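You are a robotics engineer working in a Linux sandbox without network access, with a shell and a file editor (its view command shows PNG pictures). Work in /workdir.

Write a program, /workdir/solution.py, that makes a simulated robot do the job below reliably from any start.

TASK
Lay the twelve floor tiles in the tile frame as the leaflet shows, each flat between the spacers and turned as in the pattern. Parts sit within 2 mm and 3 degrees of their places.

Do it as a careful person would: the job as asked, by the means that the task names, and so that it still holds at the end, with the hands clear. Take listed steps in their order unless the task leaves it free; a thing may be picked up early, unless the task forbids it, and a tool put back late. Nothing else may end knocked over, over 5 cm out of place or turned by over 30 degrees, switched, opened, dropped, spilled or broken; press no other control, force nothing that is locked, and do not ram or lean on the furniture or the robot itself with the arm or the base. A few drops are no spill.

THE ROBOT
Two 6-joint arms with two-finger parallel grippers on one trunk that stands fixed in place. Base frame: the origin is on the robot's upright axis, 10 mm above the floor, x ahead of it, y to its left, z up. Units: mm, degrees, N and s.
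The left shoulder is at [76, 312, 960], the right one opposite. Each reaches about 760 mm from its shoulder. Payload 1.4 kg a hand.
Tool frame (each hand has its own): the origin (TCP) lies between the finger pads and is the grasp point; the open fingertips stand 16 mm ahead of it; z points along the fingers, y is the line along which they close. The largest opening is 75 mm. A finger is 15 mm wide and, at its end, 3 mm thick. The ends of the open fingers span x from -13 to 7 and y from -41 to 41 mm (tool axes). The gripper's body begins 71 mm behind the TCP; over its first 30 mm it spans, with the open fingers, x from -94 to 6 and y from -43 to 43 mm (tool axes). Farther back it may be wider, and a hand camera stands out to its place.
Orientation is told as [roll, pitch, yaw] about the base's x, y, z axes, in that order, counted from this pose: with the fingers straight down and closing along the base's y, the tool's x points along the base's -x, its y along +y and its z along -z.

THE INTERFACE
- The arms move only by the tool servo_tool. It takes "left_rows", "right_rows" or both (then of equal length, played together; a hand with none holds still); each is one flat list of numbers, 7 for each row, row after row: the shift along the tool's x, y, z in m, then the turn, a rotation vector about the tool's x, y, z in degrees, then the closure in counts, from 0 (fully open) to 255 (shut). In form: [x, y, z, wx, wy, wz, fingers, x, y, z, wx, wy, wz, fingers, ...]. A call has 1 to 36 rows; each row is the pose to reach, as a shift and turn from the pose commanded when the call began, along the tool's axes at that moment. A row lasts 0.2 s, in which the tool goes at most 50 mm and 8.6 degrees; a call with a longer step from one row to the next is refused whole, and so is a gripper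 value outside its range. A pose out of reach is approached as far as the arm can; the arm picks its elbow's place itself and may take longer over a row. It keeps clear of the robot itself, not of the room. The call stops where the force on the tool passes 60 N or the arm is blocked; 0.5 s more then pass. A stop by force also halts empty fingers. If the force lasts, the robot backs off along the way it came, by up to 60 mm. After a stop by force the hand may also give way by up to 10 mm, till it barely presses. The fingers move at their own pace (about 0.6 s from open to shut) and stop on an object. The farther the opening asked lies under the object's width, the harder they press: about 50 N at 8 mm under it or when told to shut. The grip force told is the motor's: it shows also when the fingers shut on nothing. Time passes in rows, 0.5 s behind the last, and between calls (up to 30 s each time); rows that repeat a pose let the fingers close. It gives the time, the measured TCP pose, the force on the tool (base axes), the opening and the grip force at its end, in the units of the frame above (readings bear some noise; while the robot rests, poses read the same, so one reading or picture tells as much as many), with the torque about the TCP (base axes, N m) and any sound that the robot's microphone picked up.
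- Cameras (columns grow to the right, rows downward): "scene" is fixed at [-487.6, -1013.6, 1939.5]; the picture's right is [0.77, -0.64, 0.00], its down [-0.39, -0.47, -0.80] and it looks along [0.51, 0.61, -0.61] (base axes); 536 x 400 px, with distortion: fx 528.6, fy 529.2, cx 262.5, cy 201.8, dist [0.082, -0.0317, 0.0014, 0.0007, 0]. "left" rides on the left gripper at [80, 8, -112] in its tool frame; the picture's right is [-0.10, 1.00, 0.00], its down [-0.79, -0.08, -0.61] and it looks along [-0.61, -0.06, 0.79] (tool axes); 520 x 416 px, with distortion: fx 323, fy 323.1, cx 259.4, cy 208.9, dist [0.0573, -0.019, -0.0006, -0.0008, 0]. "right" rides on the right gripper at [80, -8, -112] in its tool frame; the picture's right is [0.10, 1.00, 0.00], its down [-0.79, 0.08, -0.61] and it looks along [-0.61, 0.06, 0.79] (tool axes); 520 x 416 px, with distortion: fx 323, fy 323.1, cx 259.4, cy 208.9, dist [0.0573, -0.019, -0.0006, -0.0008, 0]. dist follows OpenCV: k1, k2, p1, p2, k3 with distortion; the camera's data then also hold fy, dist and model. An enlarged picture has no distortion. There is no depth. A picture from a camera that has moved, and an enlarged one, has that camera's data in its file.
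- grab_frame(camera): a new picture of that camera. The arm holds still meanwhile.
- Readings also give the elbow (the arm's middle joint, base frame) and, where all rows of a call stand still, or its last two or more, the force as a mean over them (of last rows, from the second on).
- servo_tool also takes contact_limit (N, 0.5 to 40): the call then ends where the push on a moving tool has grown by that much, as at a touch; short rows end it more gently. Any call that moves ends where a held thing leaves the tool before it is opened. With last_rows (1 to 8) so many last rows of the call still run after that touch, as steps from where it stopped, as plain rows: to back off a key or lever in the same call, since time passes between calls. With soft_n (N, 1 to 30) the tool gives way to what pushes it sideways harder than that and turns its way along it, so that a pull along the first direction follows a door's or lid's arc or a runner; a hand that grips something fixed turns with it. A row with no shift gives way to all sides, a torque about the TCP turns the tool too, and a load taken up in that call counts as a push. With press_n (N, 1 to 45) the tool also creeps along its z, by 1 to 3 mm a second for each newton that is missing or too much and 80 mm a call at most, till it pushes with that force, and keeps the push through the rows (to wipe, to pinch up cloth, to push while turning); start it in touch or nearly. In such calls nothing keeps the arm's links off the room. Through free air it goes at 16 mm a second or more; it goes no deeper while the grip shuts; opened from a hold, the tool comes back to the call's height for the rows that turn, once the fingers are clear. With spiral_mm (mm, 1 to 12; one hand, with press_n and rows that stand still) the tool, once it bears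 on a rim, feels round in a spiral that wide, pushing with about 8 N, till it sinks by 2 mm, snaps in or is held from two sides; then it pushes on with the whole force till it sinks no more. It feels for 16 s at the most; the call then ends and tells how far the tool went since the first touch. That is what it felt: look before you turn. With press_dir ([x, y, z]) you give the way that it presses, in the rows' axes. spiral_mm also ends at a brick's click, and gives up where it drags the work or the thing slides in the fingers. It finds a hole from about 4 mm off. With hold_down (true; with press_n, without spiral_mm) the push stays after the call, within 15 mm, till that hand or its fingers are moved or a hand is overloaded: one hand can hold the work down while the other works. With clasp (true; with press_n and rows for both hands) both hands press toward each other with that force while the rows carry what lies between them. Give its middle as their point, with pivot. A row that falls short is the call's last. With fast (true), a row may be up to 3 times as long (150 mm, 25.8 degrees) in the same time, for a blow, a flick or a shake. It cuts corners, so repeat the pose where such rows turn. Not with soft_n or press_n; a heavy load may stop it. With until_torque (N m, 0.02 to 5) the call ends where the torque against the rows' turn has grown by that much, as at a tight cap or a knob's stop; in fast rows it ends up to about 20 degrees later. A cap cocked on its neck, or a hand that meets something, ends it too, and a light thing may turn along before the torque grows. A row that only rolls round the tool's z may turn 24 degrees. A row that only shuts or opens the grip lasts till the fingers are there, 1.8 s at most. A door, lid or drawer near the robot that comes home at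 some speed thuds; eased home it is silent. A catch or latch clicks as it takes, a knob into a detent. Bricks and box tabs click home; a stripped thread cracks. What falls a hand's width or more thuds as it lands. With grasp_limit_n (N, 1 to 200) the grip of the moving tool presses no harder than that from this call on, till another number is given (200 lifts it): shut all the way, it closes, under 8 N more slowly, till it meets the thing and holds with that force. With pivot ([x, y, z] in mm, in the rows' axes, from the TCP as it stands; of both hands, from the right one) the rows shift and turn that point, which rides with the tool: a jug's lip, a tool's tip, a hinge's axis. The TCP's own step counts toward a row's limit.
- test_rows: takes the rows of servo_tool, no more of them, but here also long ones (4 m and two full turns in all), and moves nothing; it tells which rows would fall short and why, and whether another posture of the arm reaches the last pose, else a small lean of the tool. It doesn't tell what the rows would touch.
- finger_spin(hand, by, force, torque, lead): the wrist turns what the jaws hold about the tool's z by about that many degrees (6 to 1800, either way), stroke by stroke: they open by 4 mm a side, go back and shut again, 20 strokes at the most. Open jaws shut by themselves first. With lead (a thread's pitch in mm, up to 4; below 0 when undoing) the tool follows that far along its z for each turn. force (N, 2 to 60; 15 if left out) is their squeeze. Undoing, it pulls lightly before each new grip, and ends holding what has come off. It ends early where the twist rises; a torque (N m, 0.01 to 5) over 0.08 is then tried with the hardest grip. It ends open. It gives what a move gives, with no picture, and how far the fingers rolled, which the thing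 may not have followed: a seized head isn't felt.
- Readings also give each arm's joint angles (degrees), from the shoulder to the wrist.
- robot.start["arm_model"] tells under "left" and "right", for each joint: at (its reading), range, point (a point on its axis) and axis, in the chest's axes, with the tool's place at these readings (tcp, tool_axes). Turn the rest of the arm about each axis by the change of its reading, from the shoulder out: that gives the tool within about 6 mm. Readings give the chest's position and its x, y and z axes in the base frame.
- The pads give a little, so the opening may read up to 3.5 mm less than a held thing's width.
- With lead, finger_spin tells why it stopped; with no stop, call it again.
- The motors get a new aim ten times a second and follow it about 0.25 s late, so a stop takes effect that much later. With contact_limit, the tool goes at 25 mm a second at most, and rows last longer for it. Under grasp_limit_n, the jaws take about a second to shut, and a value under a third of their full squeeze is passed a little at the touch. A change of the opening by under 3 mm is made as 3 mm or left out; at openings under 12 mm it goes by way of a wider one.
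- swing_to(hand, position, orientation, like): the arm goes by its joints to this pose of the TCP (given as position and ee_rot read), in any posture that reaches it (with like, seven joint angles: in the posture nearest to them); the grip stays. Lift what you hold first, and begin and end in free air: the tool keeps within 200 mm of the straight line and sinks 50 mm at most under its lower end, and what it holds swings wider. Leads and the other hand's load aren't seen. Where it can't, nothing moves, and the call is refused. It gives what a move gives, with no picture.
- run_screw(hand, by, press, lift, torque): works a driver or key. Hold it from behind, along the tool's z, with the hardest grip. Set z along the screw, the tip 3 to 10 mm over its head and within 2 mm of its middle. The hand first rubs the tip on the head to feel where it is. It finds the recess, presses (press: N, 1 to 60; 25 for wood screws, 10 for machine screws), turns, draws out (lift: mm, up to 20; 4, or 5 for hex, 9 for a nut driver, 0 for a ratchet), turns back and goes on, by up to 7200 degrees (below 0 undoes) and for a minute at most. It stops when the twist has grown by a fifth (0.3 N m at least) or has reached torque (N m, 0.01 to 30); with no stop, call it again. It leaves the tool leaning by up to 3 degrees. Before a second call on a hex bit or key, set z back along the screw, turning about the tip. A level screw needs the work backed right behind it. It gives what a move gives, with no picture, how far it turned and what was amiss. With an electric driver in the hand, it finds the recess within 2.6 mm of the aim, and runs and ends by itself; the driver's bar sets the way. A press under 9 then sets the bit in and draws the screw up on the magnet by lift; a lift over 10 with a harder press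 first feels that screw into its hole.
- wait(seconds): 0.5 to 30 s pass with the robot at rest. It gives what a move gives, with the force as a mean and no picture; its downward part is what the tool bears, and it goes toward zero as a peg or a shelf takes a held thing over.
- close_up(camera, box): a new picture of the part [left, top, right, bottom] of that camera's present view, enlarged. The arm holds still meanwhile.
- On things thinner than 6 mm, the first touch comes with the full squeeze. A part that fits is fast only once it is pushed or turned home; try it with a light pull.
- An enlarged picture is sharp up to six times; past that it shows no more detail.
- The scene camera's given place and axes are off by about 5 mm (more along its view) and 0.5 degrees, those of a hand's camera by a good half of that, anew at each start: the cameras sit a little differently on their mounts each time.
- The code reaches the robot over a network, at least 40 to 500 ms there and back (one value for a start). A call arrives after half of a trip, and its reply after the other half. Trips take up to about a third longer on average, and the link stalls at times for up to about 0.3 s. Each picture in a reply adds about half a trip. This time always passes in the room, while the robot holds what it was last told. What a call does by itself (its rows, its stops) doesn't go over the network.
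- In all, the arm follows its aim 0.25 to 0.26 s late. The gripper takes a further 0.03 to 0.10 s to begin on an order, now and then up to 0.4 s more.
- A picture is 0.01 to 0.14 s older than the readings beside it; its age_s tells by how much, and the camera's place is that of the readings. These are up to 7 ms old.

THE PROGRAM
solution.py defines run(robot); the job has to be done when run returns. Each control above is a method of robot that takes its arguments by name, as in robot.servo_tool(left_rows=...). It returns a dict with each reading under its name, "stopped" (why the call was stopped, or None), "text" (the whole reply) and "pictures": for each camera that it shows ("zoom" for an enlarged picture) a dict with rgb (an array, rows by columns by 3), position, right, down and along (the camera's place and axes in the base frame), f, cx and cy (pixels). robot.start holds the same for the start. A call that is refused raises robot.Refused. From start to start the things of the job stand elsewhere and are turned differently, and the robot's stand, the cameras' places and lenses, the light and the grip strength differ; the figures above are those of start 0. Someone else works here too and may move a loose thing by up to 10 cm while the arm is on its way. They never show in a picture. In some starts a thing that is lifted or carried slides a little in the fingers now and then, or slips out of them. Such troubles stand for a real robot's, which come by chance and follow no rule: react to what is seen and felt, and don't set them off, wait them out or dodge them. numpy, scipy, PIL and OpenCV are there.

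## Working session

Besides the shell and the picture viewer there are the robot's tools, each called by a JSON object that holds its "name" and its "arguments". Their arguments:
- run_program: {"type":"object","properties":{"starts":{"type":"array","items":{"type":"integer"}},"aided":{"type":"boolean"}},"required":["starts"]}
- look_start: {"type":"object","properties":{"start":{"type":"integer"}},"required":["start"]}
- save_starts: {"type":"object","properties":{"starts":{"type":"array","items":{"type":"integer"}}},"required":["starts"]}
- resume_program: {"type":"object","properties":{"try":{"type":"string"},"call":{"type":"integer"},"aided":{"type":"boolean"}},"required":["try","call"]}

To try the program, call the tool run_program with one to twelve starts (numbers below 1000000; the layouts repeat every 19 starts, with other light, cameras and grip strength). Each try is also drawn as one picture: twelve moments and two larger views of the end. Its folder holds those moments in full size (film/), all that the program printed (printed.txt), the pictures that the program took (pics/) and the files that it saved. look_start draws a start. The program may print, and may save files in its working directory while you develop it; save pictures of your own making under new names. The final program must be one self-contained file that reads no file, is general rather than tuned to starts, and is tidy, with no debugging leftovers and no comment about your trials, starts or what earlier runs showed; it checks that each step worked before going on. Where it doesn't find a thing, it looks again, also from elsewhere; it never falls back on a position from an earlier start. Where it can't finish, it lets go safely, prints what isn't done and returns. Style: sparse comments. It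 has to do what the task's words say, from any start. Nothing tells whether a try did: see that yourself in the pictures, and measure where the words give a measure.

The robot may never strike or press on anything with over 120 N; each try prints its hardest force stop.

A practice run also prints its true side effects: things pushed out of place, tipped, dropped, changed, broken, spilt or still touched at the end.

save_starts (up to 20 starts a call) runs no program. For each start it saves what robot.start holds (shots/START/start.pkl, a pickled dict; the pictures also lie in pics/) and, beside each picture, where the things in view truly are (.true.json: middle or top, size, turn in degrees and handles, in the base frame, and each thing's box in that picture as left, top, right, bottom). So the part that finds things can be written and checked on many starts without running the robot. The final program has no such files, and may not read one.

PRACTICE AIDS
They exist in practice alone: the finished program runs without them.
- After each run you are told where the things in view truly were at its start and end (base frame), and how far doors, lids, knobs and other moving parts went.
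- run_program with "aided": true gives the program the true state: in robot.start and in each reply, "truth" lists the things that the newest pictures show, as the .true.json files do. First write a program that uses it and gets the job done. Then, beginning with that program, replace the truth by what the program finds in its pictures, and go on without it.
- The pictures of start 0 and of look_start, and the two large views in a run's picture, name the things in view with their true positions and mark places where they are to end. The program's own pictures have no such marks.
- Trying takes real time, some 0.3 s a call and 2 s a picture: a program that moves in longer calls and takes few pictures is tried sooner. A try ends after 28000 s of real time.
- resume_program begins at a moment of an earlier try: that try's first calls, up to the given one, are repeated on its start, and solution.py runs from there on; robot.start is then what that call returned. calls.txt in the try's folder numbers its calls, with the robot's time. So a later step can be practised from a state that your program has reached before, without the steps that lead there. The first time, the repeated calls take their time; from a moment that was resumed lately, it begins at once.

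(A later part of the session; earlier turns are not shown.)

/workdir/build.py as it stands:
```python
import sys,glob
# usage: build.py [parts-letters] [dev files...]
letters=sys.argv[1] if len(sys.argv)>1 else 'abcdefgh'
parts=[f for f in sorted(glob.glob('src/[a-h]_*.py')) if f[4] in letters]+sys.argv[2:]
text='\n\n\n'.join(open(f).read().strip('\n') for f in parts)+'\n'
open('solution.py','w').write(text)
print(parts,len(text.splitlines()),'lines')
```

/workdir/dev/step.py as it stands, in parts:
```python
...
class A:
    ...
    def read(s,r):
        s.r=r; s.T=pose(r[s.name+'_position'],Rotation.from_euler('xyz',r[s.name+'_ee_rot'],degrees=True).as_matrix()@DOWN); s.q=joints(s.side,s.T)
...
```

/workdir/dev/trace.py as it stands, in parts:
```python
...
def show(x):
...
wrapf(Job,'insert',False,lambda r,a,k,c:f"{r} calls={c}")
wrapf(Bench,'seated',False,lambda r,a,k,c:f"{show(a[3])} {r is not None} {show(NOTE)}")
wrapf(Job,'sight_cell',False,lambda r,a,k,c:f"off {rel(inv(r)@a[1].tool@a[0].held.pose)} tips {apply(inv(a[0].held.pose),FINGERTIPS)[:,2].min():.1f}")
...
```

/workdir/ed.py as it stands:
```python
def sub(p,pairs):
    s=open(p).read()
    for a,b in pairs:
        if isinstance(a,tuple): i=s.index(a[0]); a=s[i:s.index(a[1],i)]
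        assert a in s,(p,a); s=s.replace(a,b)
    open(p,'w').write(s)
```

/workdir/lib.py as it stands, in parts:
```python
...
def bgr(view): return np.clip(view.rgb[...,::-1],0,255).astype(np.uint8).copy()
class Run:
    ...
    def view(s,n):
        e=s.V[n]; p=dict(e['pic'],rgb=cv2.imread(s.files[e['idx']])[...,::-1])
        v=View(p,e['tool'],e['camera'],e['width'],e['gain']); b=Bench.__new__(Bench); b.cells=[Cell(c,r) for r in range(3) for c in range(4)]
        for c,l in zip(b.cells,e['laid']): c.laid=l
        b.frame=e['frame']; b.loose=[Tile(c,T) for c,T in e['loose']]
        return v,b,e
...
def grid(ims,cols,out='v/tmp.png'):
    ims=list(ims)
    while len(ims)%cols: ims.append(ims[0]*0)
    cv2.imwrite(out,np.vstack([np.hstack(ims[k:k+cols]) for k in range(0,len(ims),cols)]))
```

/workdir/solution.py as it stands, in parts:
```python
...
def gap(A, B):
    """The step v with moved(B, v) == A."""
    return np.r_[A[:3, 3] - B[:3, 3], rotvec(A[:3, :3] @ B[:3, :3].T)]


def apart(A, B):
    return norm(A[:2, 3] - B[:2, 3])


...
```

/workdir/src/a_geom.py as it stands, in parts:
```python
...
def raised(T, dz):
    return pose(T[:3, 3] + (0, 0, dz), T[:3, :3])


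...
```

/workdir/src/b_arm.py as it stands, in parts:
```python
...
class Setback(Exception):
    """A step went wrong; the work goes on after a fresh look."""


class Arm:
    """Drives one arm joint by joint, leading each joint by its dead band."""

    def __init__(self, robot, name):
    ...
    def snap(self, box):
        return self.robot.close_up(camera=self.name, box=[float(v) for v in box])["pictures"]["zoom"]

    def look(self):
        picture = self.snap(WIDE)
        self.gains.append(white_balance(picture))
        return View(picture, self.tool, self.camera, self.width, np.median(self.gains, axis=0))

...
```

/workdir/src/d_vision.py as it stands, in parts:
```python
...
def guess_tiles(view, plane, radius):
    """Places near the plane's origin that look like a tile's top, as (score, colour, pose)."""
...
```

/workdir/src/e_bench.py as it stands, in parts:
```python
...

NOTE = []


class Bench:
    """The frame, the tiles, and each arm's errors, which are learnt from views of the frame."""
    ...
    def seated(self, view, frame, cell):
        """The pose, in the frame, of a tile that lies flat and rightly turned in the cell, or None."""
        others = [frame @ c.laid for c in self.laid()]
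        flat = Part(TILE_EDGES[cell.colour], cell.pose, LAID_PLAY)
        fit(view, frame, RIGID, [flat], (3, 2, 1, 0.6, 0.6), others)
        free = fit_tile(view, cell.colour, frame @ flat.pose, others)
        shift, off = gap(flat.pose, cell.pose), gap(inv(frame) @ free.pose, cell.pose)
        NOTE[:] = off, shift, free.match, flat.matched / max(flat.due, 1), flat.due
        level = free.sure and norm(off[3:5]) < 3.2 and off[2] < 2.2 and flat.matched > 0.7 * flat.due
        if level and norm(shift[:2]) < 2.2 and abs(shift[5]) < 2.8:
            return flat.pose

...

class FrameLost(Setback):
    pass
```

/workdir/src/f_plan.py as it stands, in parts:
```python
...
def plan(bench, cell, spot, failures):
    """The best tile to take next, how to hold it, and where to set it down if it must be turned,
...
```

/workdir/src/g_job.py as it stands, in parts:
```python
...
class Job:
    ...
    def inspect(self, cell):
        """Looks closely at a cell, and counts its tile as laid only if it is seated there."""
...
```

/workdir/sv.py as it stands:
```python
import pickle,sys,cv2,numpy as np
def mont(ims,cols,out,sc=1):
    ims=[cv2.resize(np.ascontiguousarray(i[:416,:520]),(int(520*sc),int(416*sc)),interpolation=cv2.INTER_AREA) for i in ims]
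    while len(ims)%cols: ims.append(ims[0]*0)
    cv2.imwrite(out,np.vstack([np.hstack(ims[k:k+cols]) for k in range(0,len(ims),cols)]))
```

```bash
cd /workdir && cp -r src src_bak4 && cat ed.py && python3 - <<'E'
from ed import sub
sub('src/e_bench.py',[("NOTE = []\n\n\n",""),("        NOTE[:] = off, shift, free.match, flat.matched / max(flat.due, 1), flat.due\n",""),
("\n\nclass FrameLost(Setback):\n    pass\n","")])
sub('src/b_arm.py',[('''    """A step went wrong; the work goes on after a fresh look."""
''','''    """A step went wrong; the work goes on after a fresh look."""


class FrameLost(Setback):
    """The frame has to be sought anew."""
''')])
sub('dev/trace.py',[('''f"{show(a[3])} {r is not None} {show(NOTE)}")''','''f"{show(a[3])} {r is not None and gap(r,a[3].pose)}")''')])
E
python3 build.py abcdefg; awk 'length>120{print FILENAME":"FNR": "length": "$0}' src/[a-g]_*.py; python3 -m pyflakes solution.py 2>&1 | head; python3 -m pycodestyle --max-line-length=120 solution.py 2>&1 | head; ls runs/023_start23 runs/023_start23/film; ls v | head -80
```

```text
def sub(p,pairs):
    s=open(p).read()
    for a,b in pairs:
        if isinstance(a,tuple): i=s.index(a[0]); a=s[i:s.index(a[1],i)]
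        assert a in s,(p,a); s=s.replace(a,b)
    open(p,'w').write(s)
['src/a_geom.py', 'src/b_arm.py', 'src/c_shapes.py', 'src/d_vision.py', 'src/e_bench.py', 'src/f_plan.py', 'src/g_job.py'] 1290 lines
src/d_vision.py:185: 122:     guesses = guess_tiles(view, plane, radius) + [(0.7, t.colour, t.pose) for t in known if apart(t.pose, plane) < radius]
src/f_plan.py:49: 121:         out = {hold: cost + 0.5 * max(0, 16 - rooms[hold[1] % 2]) + 3 * max(0, 8 - rooms[hold[1] % 2]) - 100 * in_the_way
src/g_job.py:287: 123:         if any(t.colour == cell.colour and (abs(gap(t.pose, seat)) < 6).all() for t in bench.loose) and self.inspect(cell):
src/g_job.py:362: 123:         undone = [f"{c.colour} tile in row {c.row + 1}, column {c.column + 1}" for c in self.bench.cells if c.laid is None]
python3.13: No module named pyflakes
python3.13: No module named pycodestyle
runs/023_start23:
calls.txt
film
film.png
log.pkl
pics
printed.txt
solution.py
trace.txt

runs/023_start23/film:
00_0s.png
01_57s.png
02_103s.png
03_203s.png
04_328s.png
05_504s.png
06_734s.png
07_906s.png
08_1117s.png
09_1449s.png
10_1785s.png
11_2139s.png
a.png
band.png
d11.pkl
d8.pkl
lost.png
miss.pkl
scene_0.png
scene_12.png
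scene_18.png
scene_6.png
tmp.png
```

{"name": "look_start", "arguments": {"start": 3}}

```text
time_s: 0.0
left_position: [296.2, 412.2, 966.7]
left_ee_rot: [0.5, 0.4, 0.5]
left_force: [0.4, -0.6, -0.1]
left_moment: [-0.01, -0.01, 0.0]
left_width: 74.9
left_gripper_force: 0.1
left_joint angles: [-21.5, 6.8, 0.0, 100.5, 73.0, 90.7, -21.0]
left_elbow: [106.9, 319.0, 1221.8]
right_position: [221.9, -508.2, 964.8]
right_ee_rot: [-0.1, 0.1, -0.5]
right_force: [0.9, -0.6, 0.1]
right_moment: [0.03, -0.02, -0.01]
right_width: 74.9
right_gripper_force: 0.1
right_joint angles: [-45.3, 4.7, 0.0, 103.1, 72.2, 90.2, -44.8]
right_elbow: [89.0, -330.0, 1222.9]
chest position: [-0.1, -0.1, 960.1]
chest axes: [[1.0, 0.0003, 0.0], [-0.0003, 1.0, 0.0], [0.0, 0.0, 1.0]]
pictures: runs/024_start3/pics/000_scene.png, runs/024_start3/pics/000_right.png, runs/024_start3/pics/000_left.png
```

View /workdir/runs/024_start3/pics/000_scene.png

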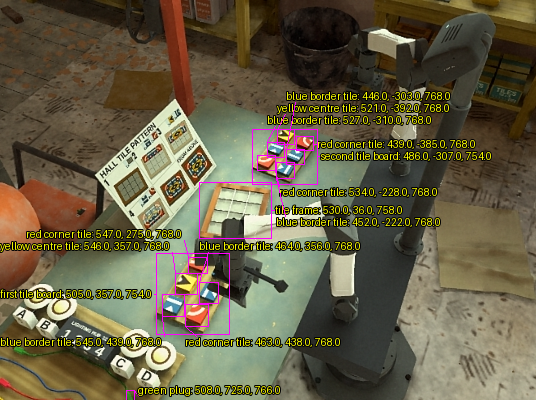

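```bash
cd /workdir && cat > lf.py <<'E'
from lib import *
ims=[]
for name in sys.argv[1:]:
    R=Run(name); ns=sorted(n for n,v in R.V.items() if 'wide' not in v)
    first=[n for n in ns if R.V[n]['frame'] is not None][0]
    ims+= [bgr(R.view(ns[0])[0]), bgr(R.view(ns[-6])[0])]
grid(ims,2)
E
python3 lf.py 023_start23 023_start22 023_start30
```

```text
(no output)
```

View /workdir/v/tmp.png

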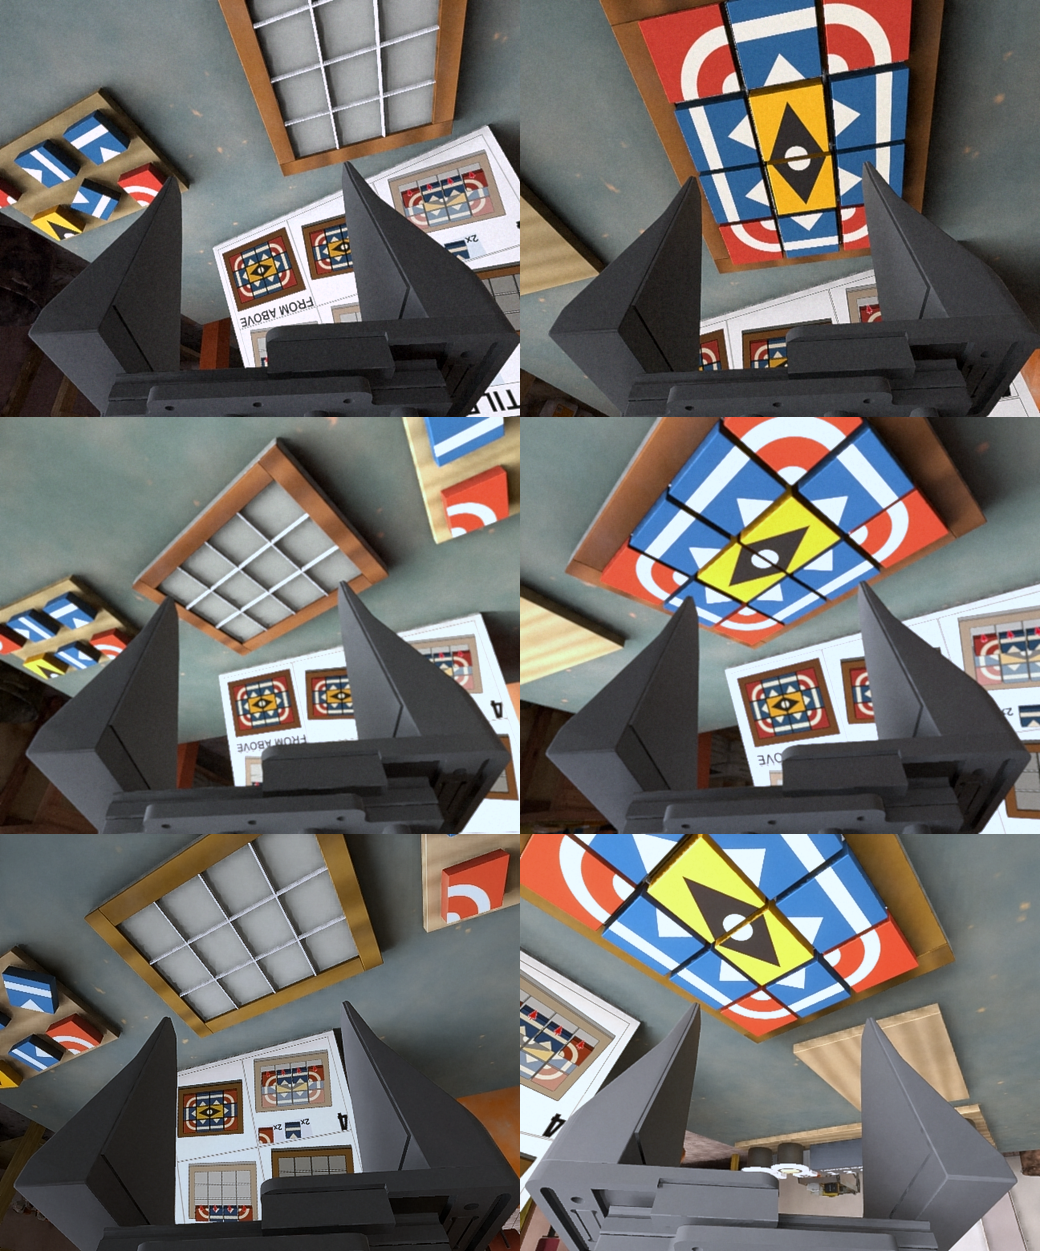

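```bash
cd /workdir && python3 - <<'E'
from lib import *
im=cv2.imread('v/tmp.png')
a=cv2.resize(im[1040:1230,160:350],None,fx=3,fy=3,interpolation=cv2.INTER_CUBIC)
R=Run('023_start23'); ns=sorted(n for n,v in R.V.items() if 'wide' not in v)
v,b,e=R.view(ns[-6]); rgb,valid=v.plan(raised(b.frame,10),284,0.5)
p=np.clip(rgb[...,::-1],0,255).astype(np.uint8); p=cv2.resize(np.rot90(p).copy(),(570,570))
cv2.imwrite('v/cmp.png',np.hstack([a[::-1,::-1],p]))
E
```

```text
(no output)
```

View /workdir/v/cmp.png

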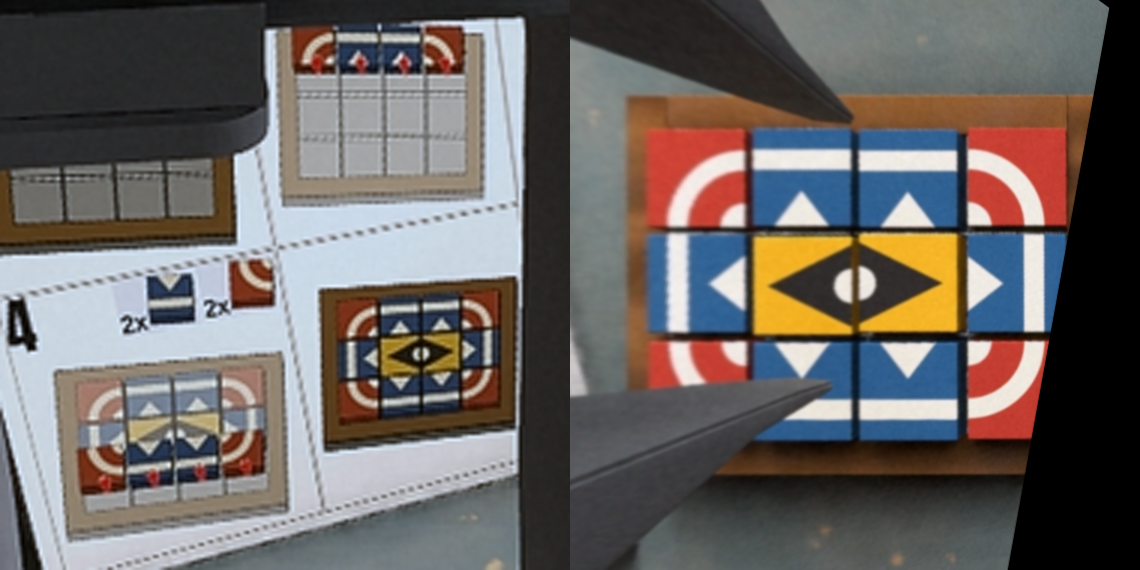

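```bash
cd /workdir && python3 - <<'E'
from ed import sub
sub('src/d_vision.py',[('''    guesses = guess_tiles(view, plane, radius) + [(0.7, t.colour, t.pose) for t in known if apart(t.pose, plane) < radius]
''','''    guesses = guess_tiles(view, plane, radius)
    guesses += [(0.7, t.colour, t.pose) for t in known if apart(t.pose, plane) < radius]
''')])
sub('src/f_plan.py',[('''        out = {hold: cost + 0.5 * max(0, 16 - rooms[hold[1] % 2]) + 3 * max(0, 8 - rooms[hold[1] % 2]) - 100 * in_the_way
''','''        cramped = [0.5 * max(0, 16 - room) + 3 * max(0, 8 - room) for room in rooms]
        out = {hold: cost + cramped[hold[1] % 2] - 100 * in_the_way
''')])
sub('src/g_job.py',[('''        if any(t.colour == cell.colour and (abs(gap(t.pose, seat)) < 6).all() for t in bench.loose) and self.inspect(cell):
''','''        there_already = any(t.colour == cell.colour and abs(gap(t.pose, seat)).max() < 6 for t in bench.loose)
        if there_already and self.inspect(cell):
'''),
('''        undone = [f"{c.colour} tile in row {c.row + 1}, column {c.column + 1}" for c in self.bench.cells if c.laid is None]
''','''        undone = [f"{c.colour} tile in row {c.row + 1}, column {c.column + 1}"
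                  for c in self.bench.cells if c.laid is None]
''')])
E
python3 build.py abcdefg; awk 'length>120' solution.py; python3 - <<'E'
import ast,re,collections
src=open('/workdir/solution.py').read(); t=ast.parse(src)
words=collections.Counter(re.findall(r'[A-Za-z_]\w*',src))
names={n.name for n in ast.walk(t) if isinstance(n,(ast.FunctionDef,ast.ClassDef))}|{n.id for n in ast.walk(t) if isinstance(n,ast.Name) and isinstance(n.ctx,ast.Store)}|{n.attr for n in ast.walk(t) if isinstance(n,ast.Attribute) and isinstance(n.ctx,ast.Store)}|{n.arg for n in ast.walk(t) if isinstance(n,ast.arg)}
print('unused:',[n for n in names if words[n]<2])
exec(compile(src,'s','exec'),{})
print(re.findall(r'.*(?:open\(|print\(|pickle|truth|NOTE).*',src))
E
```

```text
['src/a_geom.py', 'src/b_arm.py', 'src/c_shapes.py', 'src/d_vision.py', 'src/e_bench.py', 'src/f_plan.py', 'src/g_job.py'] 1294 lines
unused: []
['                print(f"Setback: {setback}.")', '        print("Not laid, or not seen to be seated: " + "; ".join(undone) if undone else "All twelve tiles are laid.")']
```

```bash
cd /workdir && python3 - <<'E'
from ed import sub
sub('src/b_arm.py',[('''        return self.robot.close_up(camera=self.name, box=[float(v) for v in box])["pictures"]["zoom"]
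''','''        try:
            return self.robot.close_up(camera=self.name, box=[float(v) for v in box])["pictures"]["zoom"]
        except self.robot.Refused as refusal:
            raise Setback(f"{self.name} camera: {refusal}") from refusal
''')])
E
python3 build.py abcdefg; md5sum solution.py; df -h /workdir | tail -1; du -sh runs keep
```

```text
['src/a_geom.py', 'src/b_arm.py', 'src/c_shapes.py', 'src/d_vision.py', 'src/e_bench.py', 'src/f_plan.py', 'src/g_job.py'] 1297 lines
f7b60006faf602556b445703656824db  solution.py
/dev/vda        252G  6.1G   76G   8% /
2.4G	runs
1006M	keep
```

{"name": "run_program", "arguments": {"starts": [38,39,40,41,42,43,44,45,46,47,48,49]}}

```text
start 38: the program ran to its end; ended at 1682 s after 876 calls; force stops 0; side effects: none; picture: runs/025_start38/film.png
truly, at the start (base frame, mm): tile frame middle [469.0, 175.0, 741.0], turned -96.0 degrees; red corner tile middle [530.0, -110.0, 750.0], turned -1.0 degrees; blue border tile middle [430.0, 487.0, 750.0], turned -89.0 degrees; blue border tile middle [531.0, -191.0, 750.0], turned -177.0 degrees; red corner tile middle [428.0, 569.0, 750.0], turned 0.0 degrees; blue border tile middle [432.0, 405.0, 750.0], turned -88.0 degrees; yellow centre tile middle [532.0, -273.0, 750.0], turned -1.0 degrees; yellow centre tile middle [512.0, 489.0, 750.0], turned 1.0 degrees; blue border tile middle [448.0, -110.0, 750.0], turned 93.0 degrees; red corner tile middle [464.0, -277.0, 750.0], turned 168.0 degrees; blue border tile middle [510.0, 571.0, 750.0], turned -178.0 degrees; blue border tile middle [449.0, -192.0, 750.0], turned -1.0 degrees; red corner tile middle [514.0, 407.0, 750.0], turned 1.0 degrees; second tile board middle [490.0, -192.0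, 736.0], turned -89.0 degrees; first tile board middle [471.0, 488.0, 736.0], turned -89.0 degrees
truly, at the end (base frame, mm): tile frame middle [469.0, 175.0, 741.0], turned -96.0 degrees; red corner tile middle [408.0, 101.0, 753.0], turned 84.0 degrees; blue border tile middle [524.0, 196.0, 753.0], turned -96.0 degrees; blue border tile middle [414.0, 153.0, 753.0], turned 84.0 degrees; red corner tile middle [530.0, 249.0, 753.0], turned -96.0 degrees; blue border tile middle [520.0, 144.0, 753.0], turned -96.0 degrees; yellow centre tile middle [467.0, 149.0, 753.0], turned 84.0 degrees; yellow centre tile middle [472.0, 201.0, 753.0], turned -96.0 degrees; blue border tile middle [462.0, 96.0, 753.0], turned 174.0 degrees; red corner tile middle [423.0, 260.0, 753.0], turned -6.0 degrees; blue border tile middle [476.0, 255.0, 753.0], turned -6.0 degrees; blue border tile middle [418.0, 208.0, 753.0], turned 84.0 degrees; red corner tile middle [515.0, 90.0, 753.0], turned 174.0 degrees; first tile board middle [471.0, 488.0, 736.0], turned -89.0 degrees; second tile board middle [490.0, -192.0, 736.0], turned -89.0 degrees
All twelve tiles are laid.

start 39: the program ran to its end; ended at 1762 s after 962 calls; force stops 0; side effects: none; picture: runs/025_start39/film.png
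truly, at the start (base frame, mm): tile frame middle [489.0, 54.0, 756.0], turned 172.0 degrees; red corner tile middle [578.0, -144.0, 766.0], turned -89.0 degrees; blue border tile middle [427.0, 400.0, 766.0], turned 104.0 degrees; blue border tile middle [575.0, -245.0, 766.0], turned -178.0 degrees; red corner tile middle [409.0, 486.0, 766.0], turned 2.0 degrees; blue border tile middle [419.0, 322.0, 766.0], turned -86.0 degrees; yellow centre tile middle [587.0, -331.0, 766.0], turned -125.0 degrees; yellow centre tile middle [496.0, 409.0, 766.0], turned 3.0 degrees; blue border tile middle [493.0, -162.0, 766.0], turned 92.0 degrees; red corner tile middle [492.0, -326.0, 766.0], turned -91.0 degrees; blue border tile middle [488.0, 508.0, 766.0], turned -61.0 degrees; blue border tile middle [493.0, -244.0, 766.0], turned -2.0 degrees; red corner tile middle [501.0, 327.0, 766.0], turned 3.0 degrees; first tile board middle [455.0, 406.0, 752.0], turned -87.0 degrees; second tile board middle [534.0, -244.0, 752.0], turned -90.0 degrees
truly, at the end (base frame, mm): tile frame middle [489.0, 54.0, 756.0], turned 172.0 degrees; red corner tile middle [403.0, 11.0, 769.0], turned 82.0 degrees; blue border tile middle [569.0, 44.0, 769.0], turned -98.0 degrees; blue border tile middle [508.0, -2.0, 769.0], turned 172.0 degrees; red corner tile middle [576.0, 97.0, 769.0], turned -98.0 degrees; blue border tile middle [523.0, 104.0, 769.0], turned -8.0 degrees; yellow centre tile middle [463.0, 58.0, 769.0], turned -8.0 degrees; yellow centre tile middle [517.0, 51.0, 769.0], turned 172.0 degrees; blue border tile middle [457.0, 4.0, 769.0], turned 172.0 degrees; red corner tile middle [562.0, -10.0, 769.0], turned 172.0 degrees; blue border tile middle [471.0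, 110.0, 769.0], turned -8.0 degrees; blue border tile middle [410.0, 65.0, 769.0], turned 82.0 degrees; red corner tile middle [417.0, 118.0, 769.0], turned -8.0 degrees; first tile board middle [455.0, 406.0, 752.0], turned -87.0 degrees; second tile board middle [534.0, -244.0, 752.0], turned -90.0 degrees
Setback: left arm: stopped in row 14 (left hand): the held thing left the tool; the commanded pose is now the measured one.
All twelve tiles are laid.

start 40: the program ran to its end; ended at 2508 s after 1270 calls; force stops 0; side effects: none; picture: runs/025_start40/film.png
truly, at the start (base frame, mm): tile frame middle [505.0, 116.0, 753.0], turned -88.0 degrees; red corner tile middle [481.0, -178.0, 763.0], turned -9.0 degrees; blue border tile middle [459.0, 436.0, 763.0], turned -98.0 degrees; blue border tile middle [471.0, -260.0, 763.0], turned 175.0 degrees; red corner tile middle [471.0, 518.0, 763.0], turned -9.0 degrees; blue border tile middle [462.0, 338.0, 763.0], turned -6.0 degrees; yellow centre tile middle [482.0, -334.0, 763.0], turned 157.0 degrees; yellow centre tile middle [540.0, 424.0, 763.0], turned -8.0 degrees; blue border tile middle [399.0, -169.0, 763.0], turned 85.0 degrees; red corner tile middle [381.0, -332.0, 763.0], turned -98.0 degrees; blue border tile middle [552.0, 506.0, 763.0], turned 173.0 degrees; blue border tile middle [390.0, -251.0, 763.0], turned -9.0 degrees; red corner tile middle [528.0, 343.0, 763.0], turned -8.0 degrees; second tile board middle [431.0, -255.0, 749.0], turned -97.0 degrees; first tile board middle [500.0, 430.0, 749.0], turned -98.0 degrees
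truly, at the end (base frame, mm): tile frame middle [505.0, 115.0, 753.0], turned -88.0 degrees; red corner tile middle [449.0, 193.0, 766.0], turned 2.0 degrees; blue border tile middle [559.0, 90.0, 766.0], turned -88.0 degrees; blue border tile middle [451.0, 141.0, 766.0], turned 92.0 degrees; red corner tile middle [557.0, 197.0, 766.0], turned -88.0 degrees; blue border tile middle [558.0, 144.0, 766.0], turned -88.0 degrees; yellow centre tile middle [505.0, 141.0, 766.0], turned -88.0 degrees; yellow centre tile middle [506.0, 89.0, 766.0], turned 91.0 degrees; blue border tile middle [453.0, 86.0, 766.0], turned 92.0 degrees; red corner tile middle [560.0, 37.0, 766.0], turned -178.0 degrees; blue border tile middle [508.0, 35.0, 766.0], turned -178.0 degrees; blue border tile middle [504.0, 195.0, 766.0], turned 2.0 degrees; red corner tile middle [454.0, 33.0, 766.0], turned 92.0 degrees; first tile board middle [500.0, 430.0, 749.0], turned -98.0 degrees; second tile board middle [431.0, -255.0, 749.0], turned -97.0 degrees
Setback: the fingers do not get round the tile.
Setback: right arm: stopped in row 10 (right hand): the held thing left the tool; the commanded pose is now the measured one.
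Setback: right arm: stopped in row 10 (right hand): the held thing left the tool; the commanded pose is now the measured one.
Setback: left arm: stopped in row 3 (left hand): the held thing left the tool; the commanded pose is now the measured one.
Setback: left arm: stopped in row 8 (left hand): the held thing left the tool; the commanded pose is now the measured one.
All twelve tiles are laid.

start 41: the program ran to its end; ended at 1333 s after 760 calls; force stops 0; side effects: none; picture: runs/025_start41/film.png
truly, at the start (base frame, mm): tile frame middle [530.0, 36.0, 758.0], turned -77.0 degrees; red corner tile middle [534.0, -228.0, 768.0], turned -7.0 degrees; blue border tile middle [464.0, 356.0, 768.0], turned -90.0 degrees; blue border tile middle [527.0, -310.0, 768.0], turned 177.0 degrees; red corner tile middle [464.0, 438.0, 768.0], turned -1.0 degrees; blue border tile middle [465.0, 274.0, 768.0], turned -89.0 degrees; yellow centre tile middle [521.0, -392.0, 768.0], turned -7.0 degrees; yellow centre tile middle [546.0, 357.0, 768.0], turned 0.0 degrees; blue border tile middle [452.0, -222.0, 768.0], turned 87.0 degrees; red corner tile middle [439.0, -385.0, 768.0], turned -96.0 degrees; blue border tile middle [546.0, 439.0, 768.0], turned -179.0 degrees; blue border tile middle [445.0, -304.0, 768.0], turned -7.0 degrees; red corner tile middle [547.0, 275.0, 768.0], turned 0.0 degrees; first tile board middle [505.0, 357.0, 754.0], turned -90.0 degrees; second tile board middle [486.0, -307.0, 754.0], turned -95.0 degrees
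truly, at the end (base frame, mm): tile frame middle [530.0, 36.0, 758.0], turned -77.0 degrees; red corner tile middle [496.0, -54.0, 771.0], turned 103.0 degrees; blue border tile middle [513.0, 114.0, 771.0], turned 13.0 degrees; blue border tile middle [549.0, -42.0, 771.0], turned -167.0 degrees; red corner tile middle [564.0, 126.0, 771.0], turned -77.0 degrees; blue border tile middle [577.0, 73.0, 771.0], turned -77.0 degrees; yellow centre tile middle [537.0, 11.0, 771.0], turned 103.0 degrees; yellow centre tile middle [525.0, 61.0, 771.0], turned -77.0 degrees; blue border tile middle [484.0, -3.0, 771.0], turned 103.0 degrees; red corner tile middle [601.0, -30.0, 771.0], turned -167.0 degrees; blue border tile middle [472.0, 49.0, 771.0], turned 103.0 degrees; blue border tile middle [589.0, 21.0, 771.0], turned -77.0 degrees; red corner tile middle [460.0, 102.0, 771.0], turned 13.0 degrees; second tile board middle [486.0, -307.0, 754.0], turned -95.0 degrees; first tile board middle [505.0, 357.0, 754.0], turned -90.0 degrees
All twelve tiles are laid.

start 42: the program ran to its end; ended at 1703 s after 930 calls; force stops 0; side effects: none; picture: runs/025_start42/film.png
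truly, at the start (base frame, mm): tile frame middle [463.0, 204.0, 751.0], turned 171.0 degrees; red corner tile middle [501.0, -78.0, 761.0], turned -3.0 degrees; blue border tile middle [379.0, 523.0, 761.0], turned -90.0 degrees; blue border tile middle [490.0, -157.0, 761.0], turned -64.0 degrees; red corner tile middle [379.0, 605.0, 761.0], turned -1.0 degrees; blue border tile middle [374.0, 406.0, 761.0], turned -94.0 degrees; yellow centre tile middle [499.0, -242.0, 761.0], turned -3.0 degrees; yellow centre tile middle [456.0, 532.0, 761.0], turned -67.0 degrees; blue border tile middle [419.0, -77.0, 761.0], turned 91.0 degrees; red corner tile middle [412.0, -264.0, 761.0], turned 85.0 degrees; blue border tile middle [461.0, 604.0, 761.0], turned -179.0 degrees; blue border tile middle [418.0, -159.0, 761.0], turned -3.0 degrees; red corner tile middle [478.0, 429.0, 761.0], turned 149.0 degrees; second tile board middle [459.0, -160.0, 747.0], turned -91.0 degrees; first tile board middle [420.0, 523.0, 747.0], turned -90.0 degrees; tile leaflet middle [745.0, 128.0, 873.0], turned -83.0 degrees
truly, at the end (base frame, mm): tile frame middle [463.0, 204.0, 751.0], turned 171.0 degrees; red corner tile middle [376.0, 164.0, 764.0], turned 81.0 degrees; blue border tile middle [446.0, 260.0, 764.0], turned -9.0 degrees; blue border tile middle [482.0, 147.0, 764.0], turned 171.0 degrees; red corner tile middle [393.0, 269.0, 764.0], turned -9.0 degrees; blue border tile middle [498.0, 252.0, 764.0], turned -9.0 degrees; yellow centre tile middle [438.0, 208.0, 764.0], turned -9.0 degrees; blue border tile middle [384.0, 217.0, 764.0], turned 81.0 degrees; red corner tile middle [534.0, 139.0, 764.0], turned 171.0 degrees; blue border tile middle [429.0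, 156.0, 764.0], turned 171.0 degrees; red corner tile middle [550.0, 244.0, 764.0], turned -98.0 degrees; first tile board middle [420.0, 523.0, 747.0], turned -90.0 degrees; second tile board middle [459.0, -160.0, 747.0], turned -91.0 degrees
Setback: the frame is not where it was.
All twelve tiles are laid.

start 43: the program ran to its end; ended at 1655 s after 832 calls; force stops 0; side effects: none; picture: runs/025_start43/film.png
truly, at the start (base frame, mm): tile frame middle [487.0, 77.0, 742.0], turned -62.0 degrees; red corner tile middle [480.0, -168.0, 752.0], turned 0.0 degrees; blue border tile middle [413.0, 428.0, 752.0], turned 48.0 degrees; blue border tile middle [482.0, -250.0, 752.0], turned -176.0 degrees; red corner tile middle [430.0, 516.0, 752.0], turned -5.0 degrees; blue border tile middle [412.0, 329.0, 752.0], turned -22.0 degrees; yellow centre tile middle [484.0, -332.0, 752.0], turned 0.0 degrees; yellow centre tile middle [506.0, 429.0, 752.0], turned -4.0 degrees; blue border tile middle [382.0, -174.0, 752.0], turned -4.0 degrees; red corner tile middle [402.0, -334.0, 752.0], turned -89.0 degrees; blue border tile middle [494.0, 529.0, 752.0], turned -3.0 degrees; blue border tile middle [400.0, -252.0, 752.0], turned 0.0 degrees; red corner tile middle [501.0, 347.0, 752.0], turned -4.0 degrees; first tile board middle [465.0, 431.0, 738.0], turned -94.0 degrees; second tile board middle [441.0, -251.0, 738.0], turned -88.0 degrees
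truly, at the end (base frame, mm): tile frame middle [487.0, 77.0, 742.0], turned -62.0 degrees; red corner tile middle [404.0, 123.0, 755.0], turned 28.0 degrees; blue border tile middle [522.0, 125.0, 755.0], turned -62.0 degrees; blue border tile middle [525.0, 6.0, 755.0], turned -152.0 degrees; red corner tile middle [497.0, 172.0, 755.0], turned -63.0 degrees; blue border tile middle [451.0, 148.0, 755.0], turned 28.0 degrees; yellow centre tile middle [475.0, 99.0, 755.0], turned -62.0 degrees; yellow centre tile middle [500.0, 53.0, 755.0], turned 118.0 degrees; blue border tile middle [452.0, 27.0, 755.0], turned 118.0 degrees; red corner tile middle [477.0, -19.0, 755.0], turned 118.0 degrees; blue border tile middle [547.0, 78.0, 755.0], turned -62.0 degrees; blue border tile middle [428.0, 75.0, 755.0], turned 118.0 degrees; red corner tile middle [572.0, 30.0, 755.0], turned -152.0 degrees; first tile board middle [465.0, 431.0, 738.0], turned -94.0 degrees; second tile board middle [441.0, -251.0, 738.0], turned -88.0 degrees
All twelve tiles are laid.

start 44: the program ran to its end; ended at 1396 s after 808 calls; force stops 0; side effects: none; picture: runs/025_start44/film.png
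truly, at the start (base frame, mm): tile frame middle [559.0, 44.0, 751.0], turned 91.0 degrees; red corner tile middle [579.0, -299.0, 760.0], turned 156.0 degrees; blue border tile middle [534.0, 342.0, 760.0], turned 161.0 degrees; blue border tile middle [545.0, -377.0, 760.0], turned 167.0 degrees; red corner tile middle [521.0, 425.0, 760.0], turned 25.0 degrees; blue border tile middle [511.0, 243.0, 760.0], turned -94.0 degrees; yellow centre tile middle [524.0, -456.0, 760.0], turned -17.0 degrees; yellow centre tile middle [600.0, 318.0, 760.0], turned -5.0 degrees; blue border tile middle [488.0, -277.0, 760.0], turned 77.0 degrees; red corner tile middle [444.0, -435.0, 760.0], turned -106.0 degrees; blue border tile middle [607.0, 400.0, 760.0], turned 176.0 degrees; blue border tile middle [466.0, -356.0, 760.0], turned -17.0 degrees; red corner tile middle [593.0, 236.0, 760.0], turned -5.0 degrees; first tile board middle [559.0, 321.0, 746.0], turned -95.0 degrees; second tile board middle [506.0, -366.0, 746.0], turned -105.0 degrees
truly, at the end (base frame, mm): tile frame middle [560.0, 43.0, 751.0], turned 91.0 degrees; red corner tile middle [614.0, -36.0, 763.0], turned -179.0 degrees; blue border tile middle [557.0, 122.0, 763.0], turned 1.0 degrees; blue border tile middle [562.0, -37.0, 763.0], turned -179.0 degrees; red corner tile middle [612.0, 124.0, 763.0], turned -89.0 degrees; blue border tile middle [614.0, 17.0, 763.0], turned -89.0 degrees; yellow centre tile middle [560.0, 17.0, 763.0], turned 91.0 degrees; yellow centre tile middle [560.0, 69.0, 763.0], turned -89.0 degrees; blue border tile middle [507.0, 16.0, 763.0], turned 91.0 degrees; red corner tile middle [508.0, -38.0, 763.0], turned 91.0 degrees; blue border tile middle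 [506.0, 68.0, 763.0], turned 91.0 degrees; blue border tile middle [613.0, 70.0, 763.0], turned -89.0 degrees; red corner tile middle [504.0, 122.0, 763.0], turned 1.0 degrees; second tile board middle [506.0, -366.0, 746.0], turned -105.0 degrees; first tile board middle [559.0, 321.0, 746.0], turned -95.0 degrees
All twelve tiles are laid.

start 45: the program ran to its end; ended at 1562 s after 904 calls; force stops 0; side effects: none; picture: runs/025_start45/film.png
truly, at the start (base frame, mm): tile frame middle [500.0, 33.0, 751.0], turned 41.0 degrees; red corner tile middle [570.0, -254.0, 760.0], turned -35.0 degrees; blue border tile middle [447.0, 398.0, 760.0], turned -91.0 degrees; blue border tile middle [526.0, -323.0, 760.0], turned 149.0 degrees; red corner tile middle [449.0, 480.0, 760.0], turned -2.0 degrees; blue border tile middle [445.0, 316.0, 760.0], turned -90.0 degrees; yellow centre tile middle [481.0, -392.0, 760.0], turned -35.0 degrees; yellow centre tile middle [529.0, 396.0, 760.0], turned -1.0 degrees; blue border tile middle [501.0, -209.0, 760.0], turned 59.0 degrees; red corner tile middle [416.0, -365.0, 760.0], turned -29.0 degrees; blue border tile middle [531.0, 478.0, 760.0], turned 180.0 degrees; blue border tile middle [457.0, -278.0, 760.0], turned -35.0 degrees; red corner tile middle [539.0, 319.0, 760.0], turned -29.0 degrees; first tile board middle [488.0, 397.0, 746.0], turned -91.0 degrees; second tile board middle [491.0, -301.0, 746.0], turned -123.0 degrees
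truly, at the end (base frame, mm): tile frame middle [500.0, 33.0, 751.0], turned 41.0 degrees; red corner tile middle [405.0, 20.0, 763.0], turned 41.0 degrees; blue border tile middle [516.0, -25.0, 763.0], turned -139.0 degrees; blue border tile middle [555.0, 11.0, 763.0], turned -139.0 degrees; red corner tile middle [595.0, 46.0, 763.0], turned -139.0 degrees; blue border tile middle [561.0, 86.0, 763.0], turned -49.0 degrees; yellow centre tile middle [481.0, 15.0, 763.0], turned 41.0 degrees; yellow centre tile middle [520.0, 51.0, 763.0], turned -138.0 degrees; blue border tile middle [440.0, -20.0, 763.0], turned 131.0 degrees; red corner tile middle [475.0, -60.0, 763.0], turned 131.0 degrees; blue border tile middle [485.0, 91.0, 763.0], turned 41.0 degrees; blue border tile middle [445.0, 56.0, 763.0], turned 41.0 degrees; red corner tile middle [525.0, 126.0, 763.0], turned -49.0 degrees; first tile board middle [488.0, 397.0, 746.0], turned -91.0 degrees; second tile board middle [491.0, -301.0, 746.0], turned -123.0 degrees; green plug middle [462.0, 775.0, 759.0], turned -161.0 degrees
All twelve tiles are laid.

start 46: the program ran to its end; ended at 1402 s after 804 calls; force stops 0; side effects: none; picture: runs/025_start46/film.png
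truly, at the start (base frame, mm): tile frame middle [519.0, 44.0, 747.0], turned -95.0 degrees; red corner tile middle [522.0, -182.0, 756.0], turned 3.0 degrees; blue border tile middle [446.0, 398.0, 756.0], turned -89.0 degrees; blue border tile middle [529.0, -264.0, 756.0], turned -173.0 degrees; red corner tile middle [445.0, 480.0, 756.0], turned 0.0 degrees; blue border tile middle [447.0, 316.0, 756.0], turned -88.0 degrees; yellow centre tile middle [535.0, -345.0, 756.0], turned 3.0 degrees; yellow centre tile middle [528.0, 413.0, 756.0], turned 91.0 degrees; blue border tile middle [441.0, -188.0, 756.0], turned 97.0 degrees; red corner tile middle [454.0, -352.0, 756.0], turned -86.0 degrees; blue border tile middle [527.0, 481.0, 756.0], turned -178.0 degrees; blue border tile middle [447.0, -270.0, 756.0], turned 3.0 degrees; red corner tile middle [529.0, 317.0, 756.0], turned 1.0 degrees; second tile board middle [488.0, -267.0, 742.0], turned -85.0 degrees; first tile board middle [487.0, 399.0, 742.0], turned -89.0 degrees
truly, at the end (base frame, mm): tile frame middle [519.0, 44.0, 747.0], turned -95.0 degrees; red corner tile middle [458.0, -31.0, 759.0], turned 85.0 degrees; blue border tile middle [575.0, 66.0, 759.0], turned -95.0 degrees; blue border tile middle [463.0, 24.0, 759.0], turned 85.0 degrees; red corner tile middle [580.0, 119.0, 759.0], turned -95.0 degrees; blue border tile middle [570.0, 14.0, 759.0], turned -95.0 degrees; yellow centre tile middle [516.0, 19.0, 759.0], turned 85.0 degrees; yellow centre tile middle [522.0, 71.0, 759.0], turned -95.0 degrees; blue border tile middle [511.0, -35.0, 759.0], turned 175.0 degrees; red corner tile middle [564.0, -40.0, 759.0], turned 175.0 degrees; blue border tile middle [527.0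, 124.0, 759.0], turned -5.0 degrees; blue border tile middle [468.0, 76.0, 759.0], turned 85.0 degrees; red corner tile middle [473.0, 128.0, 759.0], turned -5.0 degrees; first tile board middle [487.0, 399.0, 742.0], turned -89.0 degrees; second tile board middle [488.0, -267.0, 742.0], turned -85.0 degrees
All twelve tiles are laid.

start 47: the program ran to its end; ended at 1423 s after 708 calls; force stops 0; side effects: none; picture: runs/025_start47/film.png
truly, at the start (base frame, mm): tile frame middle [486.0, 54.0, 754.0], turned -94.0 degrees; red corner tile middle [483.0, -166.0, 763.0], turned -8.0 degrees; blue border tile middle [458.0, 402.0, 763.0], turned -96.0 degrees; blue border tile middle [474.0, -248.0, 763.0], turned 176.0 degrees; red corner tile middle [466.0, 484.0, 763.0], turned -7.0 degrees; blue border tile middle [449.0, 320.0, 763.0], turned -95.0 degrees; yellow centre tile middle [465.0, -329.0, 763.0], turned -8.0 degrees; yellow centre tile middle [539.0, 394.0, 763.0], turned -6.0 degrees; blue border tile middle [402.0, -157.0, 763.0], turned 86.0 degrees; red corner tile middle [384.0, -320.0, 763.0], turned -97.0 degrees; blue border tile middle [558.0, 467.0, 763.0], turned -56.0 degrees; blue border tile middle [393.0, -239.0, 763.0], turned -8.0 degrees; red corner tile middle [530.0, 325.0, 763.0], turned -7.0 degrees; second tile board middle [433.0, -243.0, 749.0], turned -96.0 degrees; first tile board middle [498.0, 398.0, 749.0], turned -96.0 degrees; tile leaflet middle [744.0, 53.0, 876.0], turned -91.0 degrees
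truly, at the end (base frame, mm): tile frame middle [487.0, 55.0, 754.0], turned -94.0 degrees; red corner tile middle [428.0, -21.0, 766.0], turned 86.0 degrees; blue border tile middle [542.0, 78.0, 766.0], turned -94.0 degrees; blue border tile middle [432.0, 31.0, 766.0], turned 86.0 degrees; blue border tile middle [493.0, 135.0, 766.0], turned -4.0 degrees; yellow centre tile middle [485.0, 27.0, 766.0], turned 86.0 degrees; yellow centre tile middle [490.0, 81.0, 766.0], turned -94.0 degrees; blue border tile middle [482.0, -25.0, 766.0], turned 176.0 degrees; red corner tile middle [535.0, -29.0, 766.0], turned 176.0 degrees; blue border tile middle [538.0, 25.0, 766.0], turned -94.0 degrees; blue border tile middle [436.0, 86.0, 766.0], turned 86.0 degrees; red corner tile middle [439.0, 138.0, 766.0], turned -4.0 degrees; first tile board middle [498.0, 398.0, 749.0], turned -96.0 degrees; second tile board middle [433.0, -243.0, 749.0], turned -96.0 degrees
All twelve tiles are laid.

start 48: the program ran to its end; ended at 1952 s after 1007 calls; force stops 0; side effects: none; picture: runs/025_start48/film.png
truly, at the start (base frame, mm): tile frame middle [509.0, 154.0, 757.0], turned 16.0 degrees; red corner tile middle [550.0, -104.0, 767.0], turned -6.0 degrees; blue border tile middle [471.0, 513.0, 767.0], turned -91.0 degrees; blue border tile middle [545.0, -186.0, 767.0], turned 178.0 degrees; red corner tile middle [459.0, 592.0, 767.0], turned -177.0 degrees; blue border tile middle [469.0, 431.0, 767.0], turned -90.0 degrees; yellow centre tile middle [540.0, -267.0, 767.0], turned -6.0 degrees; yellow centre tile middle [553.0, 511.0, 767.0], turned -1.0 degrees; blue border tile middle [468.0, -99.0, 767.0], turned 88.0 degrees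; red corner tile middle [458.0, -262.0, 767.0], turned -95.0 degrees; blue border tile middle [554.0, 593.0, 767.0], turned 180.0 degrees; blue border tile middle [463.0, -181.0, 767.0], turned -6.0 degrees; red corner tile middle [551.0, 429.0, 767.0], turned -1.0 degrees; first tile board middle [512.0, 512.0, 753.0], turned -91.0 degrees; second tile board middle [504.0, -183.0, 753.0], turned -94.0 degrees
truly, at the end (base frame, mm): tile frame middle [509.0, 154.0, 757.0], turned 16.0 degrees; red corner tile middle [417.0, 183.0, 770.0], turned 16.0 degrees; blue border tile middle [498.0, 94.0, 770.0], turned -164.0 degrees; blue border tile middle [432.0, 131.0, 770.0], turned 106.0 degrees; red corner tile middle [599.0, 124.0, 770.0], turned -164.0 degrees; blue border tile middle [549.0, 110.0, 770.0], turned -164.0 degrees; yellow centre tile middle [482.0, 147.0, 770.0], turned 16.0 degrees; yellow centre tile middle [534.0, 161.0, 770.0], turned -164.0 degrees; blue border tile middle [586.0, 176.0, 770.0], turned -74.0 degrees; blue border tile middle [468.0, 197.0, 770.0], turned 16.0 degrees; blue border tile middle [520.0, 212.0, 770.0], turned 16.0 degrees; red corner tile middle [447.0, 80.0, 770.0], turned 106.0 degrees; first tile board middle [512.0, 512.0, 753.0], turned -91.0 degrees; second tile board middle [504.0, -183.0, 753.0], turned -94.0 degrees
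All twelve tiles are laid.

start 49: the program ran to its end; ended at 1296 s after 738 calls; force stops 0; side effects: none; picture: runs/025_start49/film.png
truly, at the start (base frame, mm): tile frame middle [461.0, 85.0, 748.0], turned -90.0 degrees; red corner tile middle [469.0, -186.0, 758.0], turned -3.0 degrees; blue border tile middle [449.0, 396.0, 758.0], turned -98.0 degrees; blue border tile middle [468.0, -268.0, 758.0], turned -179.0 degrees; red corner tile middle [460.0, 478.0, 758.0], turned -9.0 degrees; blue border tile middle [438.0, 315.0, 758.0], turned -97.0 degrees; yellow centre tile middle [470.0, -368.0, 758.0], turned 159.0 degrees; yellow centre tile middle [530.0, 385.0, 758.0], turned -8.0 degrees; blue border tile middle [393.0, -168.0, 758.0], turned 43.0 degrees; red corner tile middle [385.0, -349.0, 758.0], turned -92.0 degrees; blue border tile middle [541.0, 467.0, 758.0], turned 173.0 degrees; blue border tile middle [386.0, -267.0, 758.0], turned -3.0 degrees; red corner tile middle [519.0, 304.0, 758.0], turned -8.0 degrees; second tile board middle [427.0, -268.0, 744.0], turned -91.0 degrees; first tile board middle [489.0, 391.0, 744.0], turned -98.0 degrees; tile leaflet middle [719.0, -99.0, 870.0], turned -97.0 degrees
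truly, at the end (base frame, mm): tile frame middle [461.0, 86.0, 748.0], turned -90.0 degrees; red corner tile middle [407.0, 6.0, 761.0], turned 90.0 degrees; blue border tile middle [515.0, 58.0, 761.0], turned -90.0 degrees; blue border tile middle [461.0, 5.0, 761.0], turned 179.0 degrees; red corner tile middle [515.0, 165.0, 761.0], turned -90.0 degrees; blue border tile middle [515.0, 112.0, 761.0], turned -90.0 degrees; yellow centre tile middle [462.0, 113.0, 761.0], turned -90.0 degrees; yellow centre tile middle [460.0, 60.0, 761.0], turned 90.0 degrees; blue border tile middle [407.0, 112.0, 761.0], turned 90.0 degrees; red corner tile middle [513.0, 5.0, 761.0], turned 180.0 degrees; blue border tile middle [462.0, 166.0, 761.0], turned 0.0 degrees; blue border tile middle [407.0, 60.0, 761.0], turned 90.0 degrees; red corner tile middle [408.0, 166.0, 761.0], turned 0.0 degrees; first tile board middle [489.0, 391.0, 744.0], turned -98.0 degrees; second tile board middle [427.0, -268.0, 744.0], turned -91.0 degrees
All twelve tiles are laid.
```

```bash
cd /workdir; md5sum solution.py runs/025_start38/solution.py; ls runs/025_start42 runs/025_start42/film; ls runs/025_start42/pics | wc -l; ls runs/025_start42/pics | sort -n | tail -6; ls runs | tail -3; tail -5 runs/025_start42/calls.txt | cut -c1-200
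```

```text
f7b60006faf602556b445703656824db  solution.py
f7b60006faf602556b445703656824db  runs/025_start38/solution.py
runs/025_start42:
calls.txt
film
film.png
pics
printed.txt
solution.py

runs/025_start42/film:
00_0s.png
01_50s.png
02_95s.png
03_164s.png
04_269s.png
05_422s.png
06_583s.png
07_806s.png
08_994s.png
09_1224s.png
10_1433s.png
11_1703s.png
560
987_zoom.json
987_zoom.png
990_zoom.json
990_zoom.png
991_zoom.json
991_zoom.png
025_start47
025_start48
025_start49
926 1695.4 s close_up
927 1695.7 s close_up
928 1700.8 s servo_tool
929 1702.5 s servo_tool
930 1703.4 s swing_to
```

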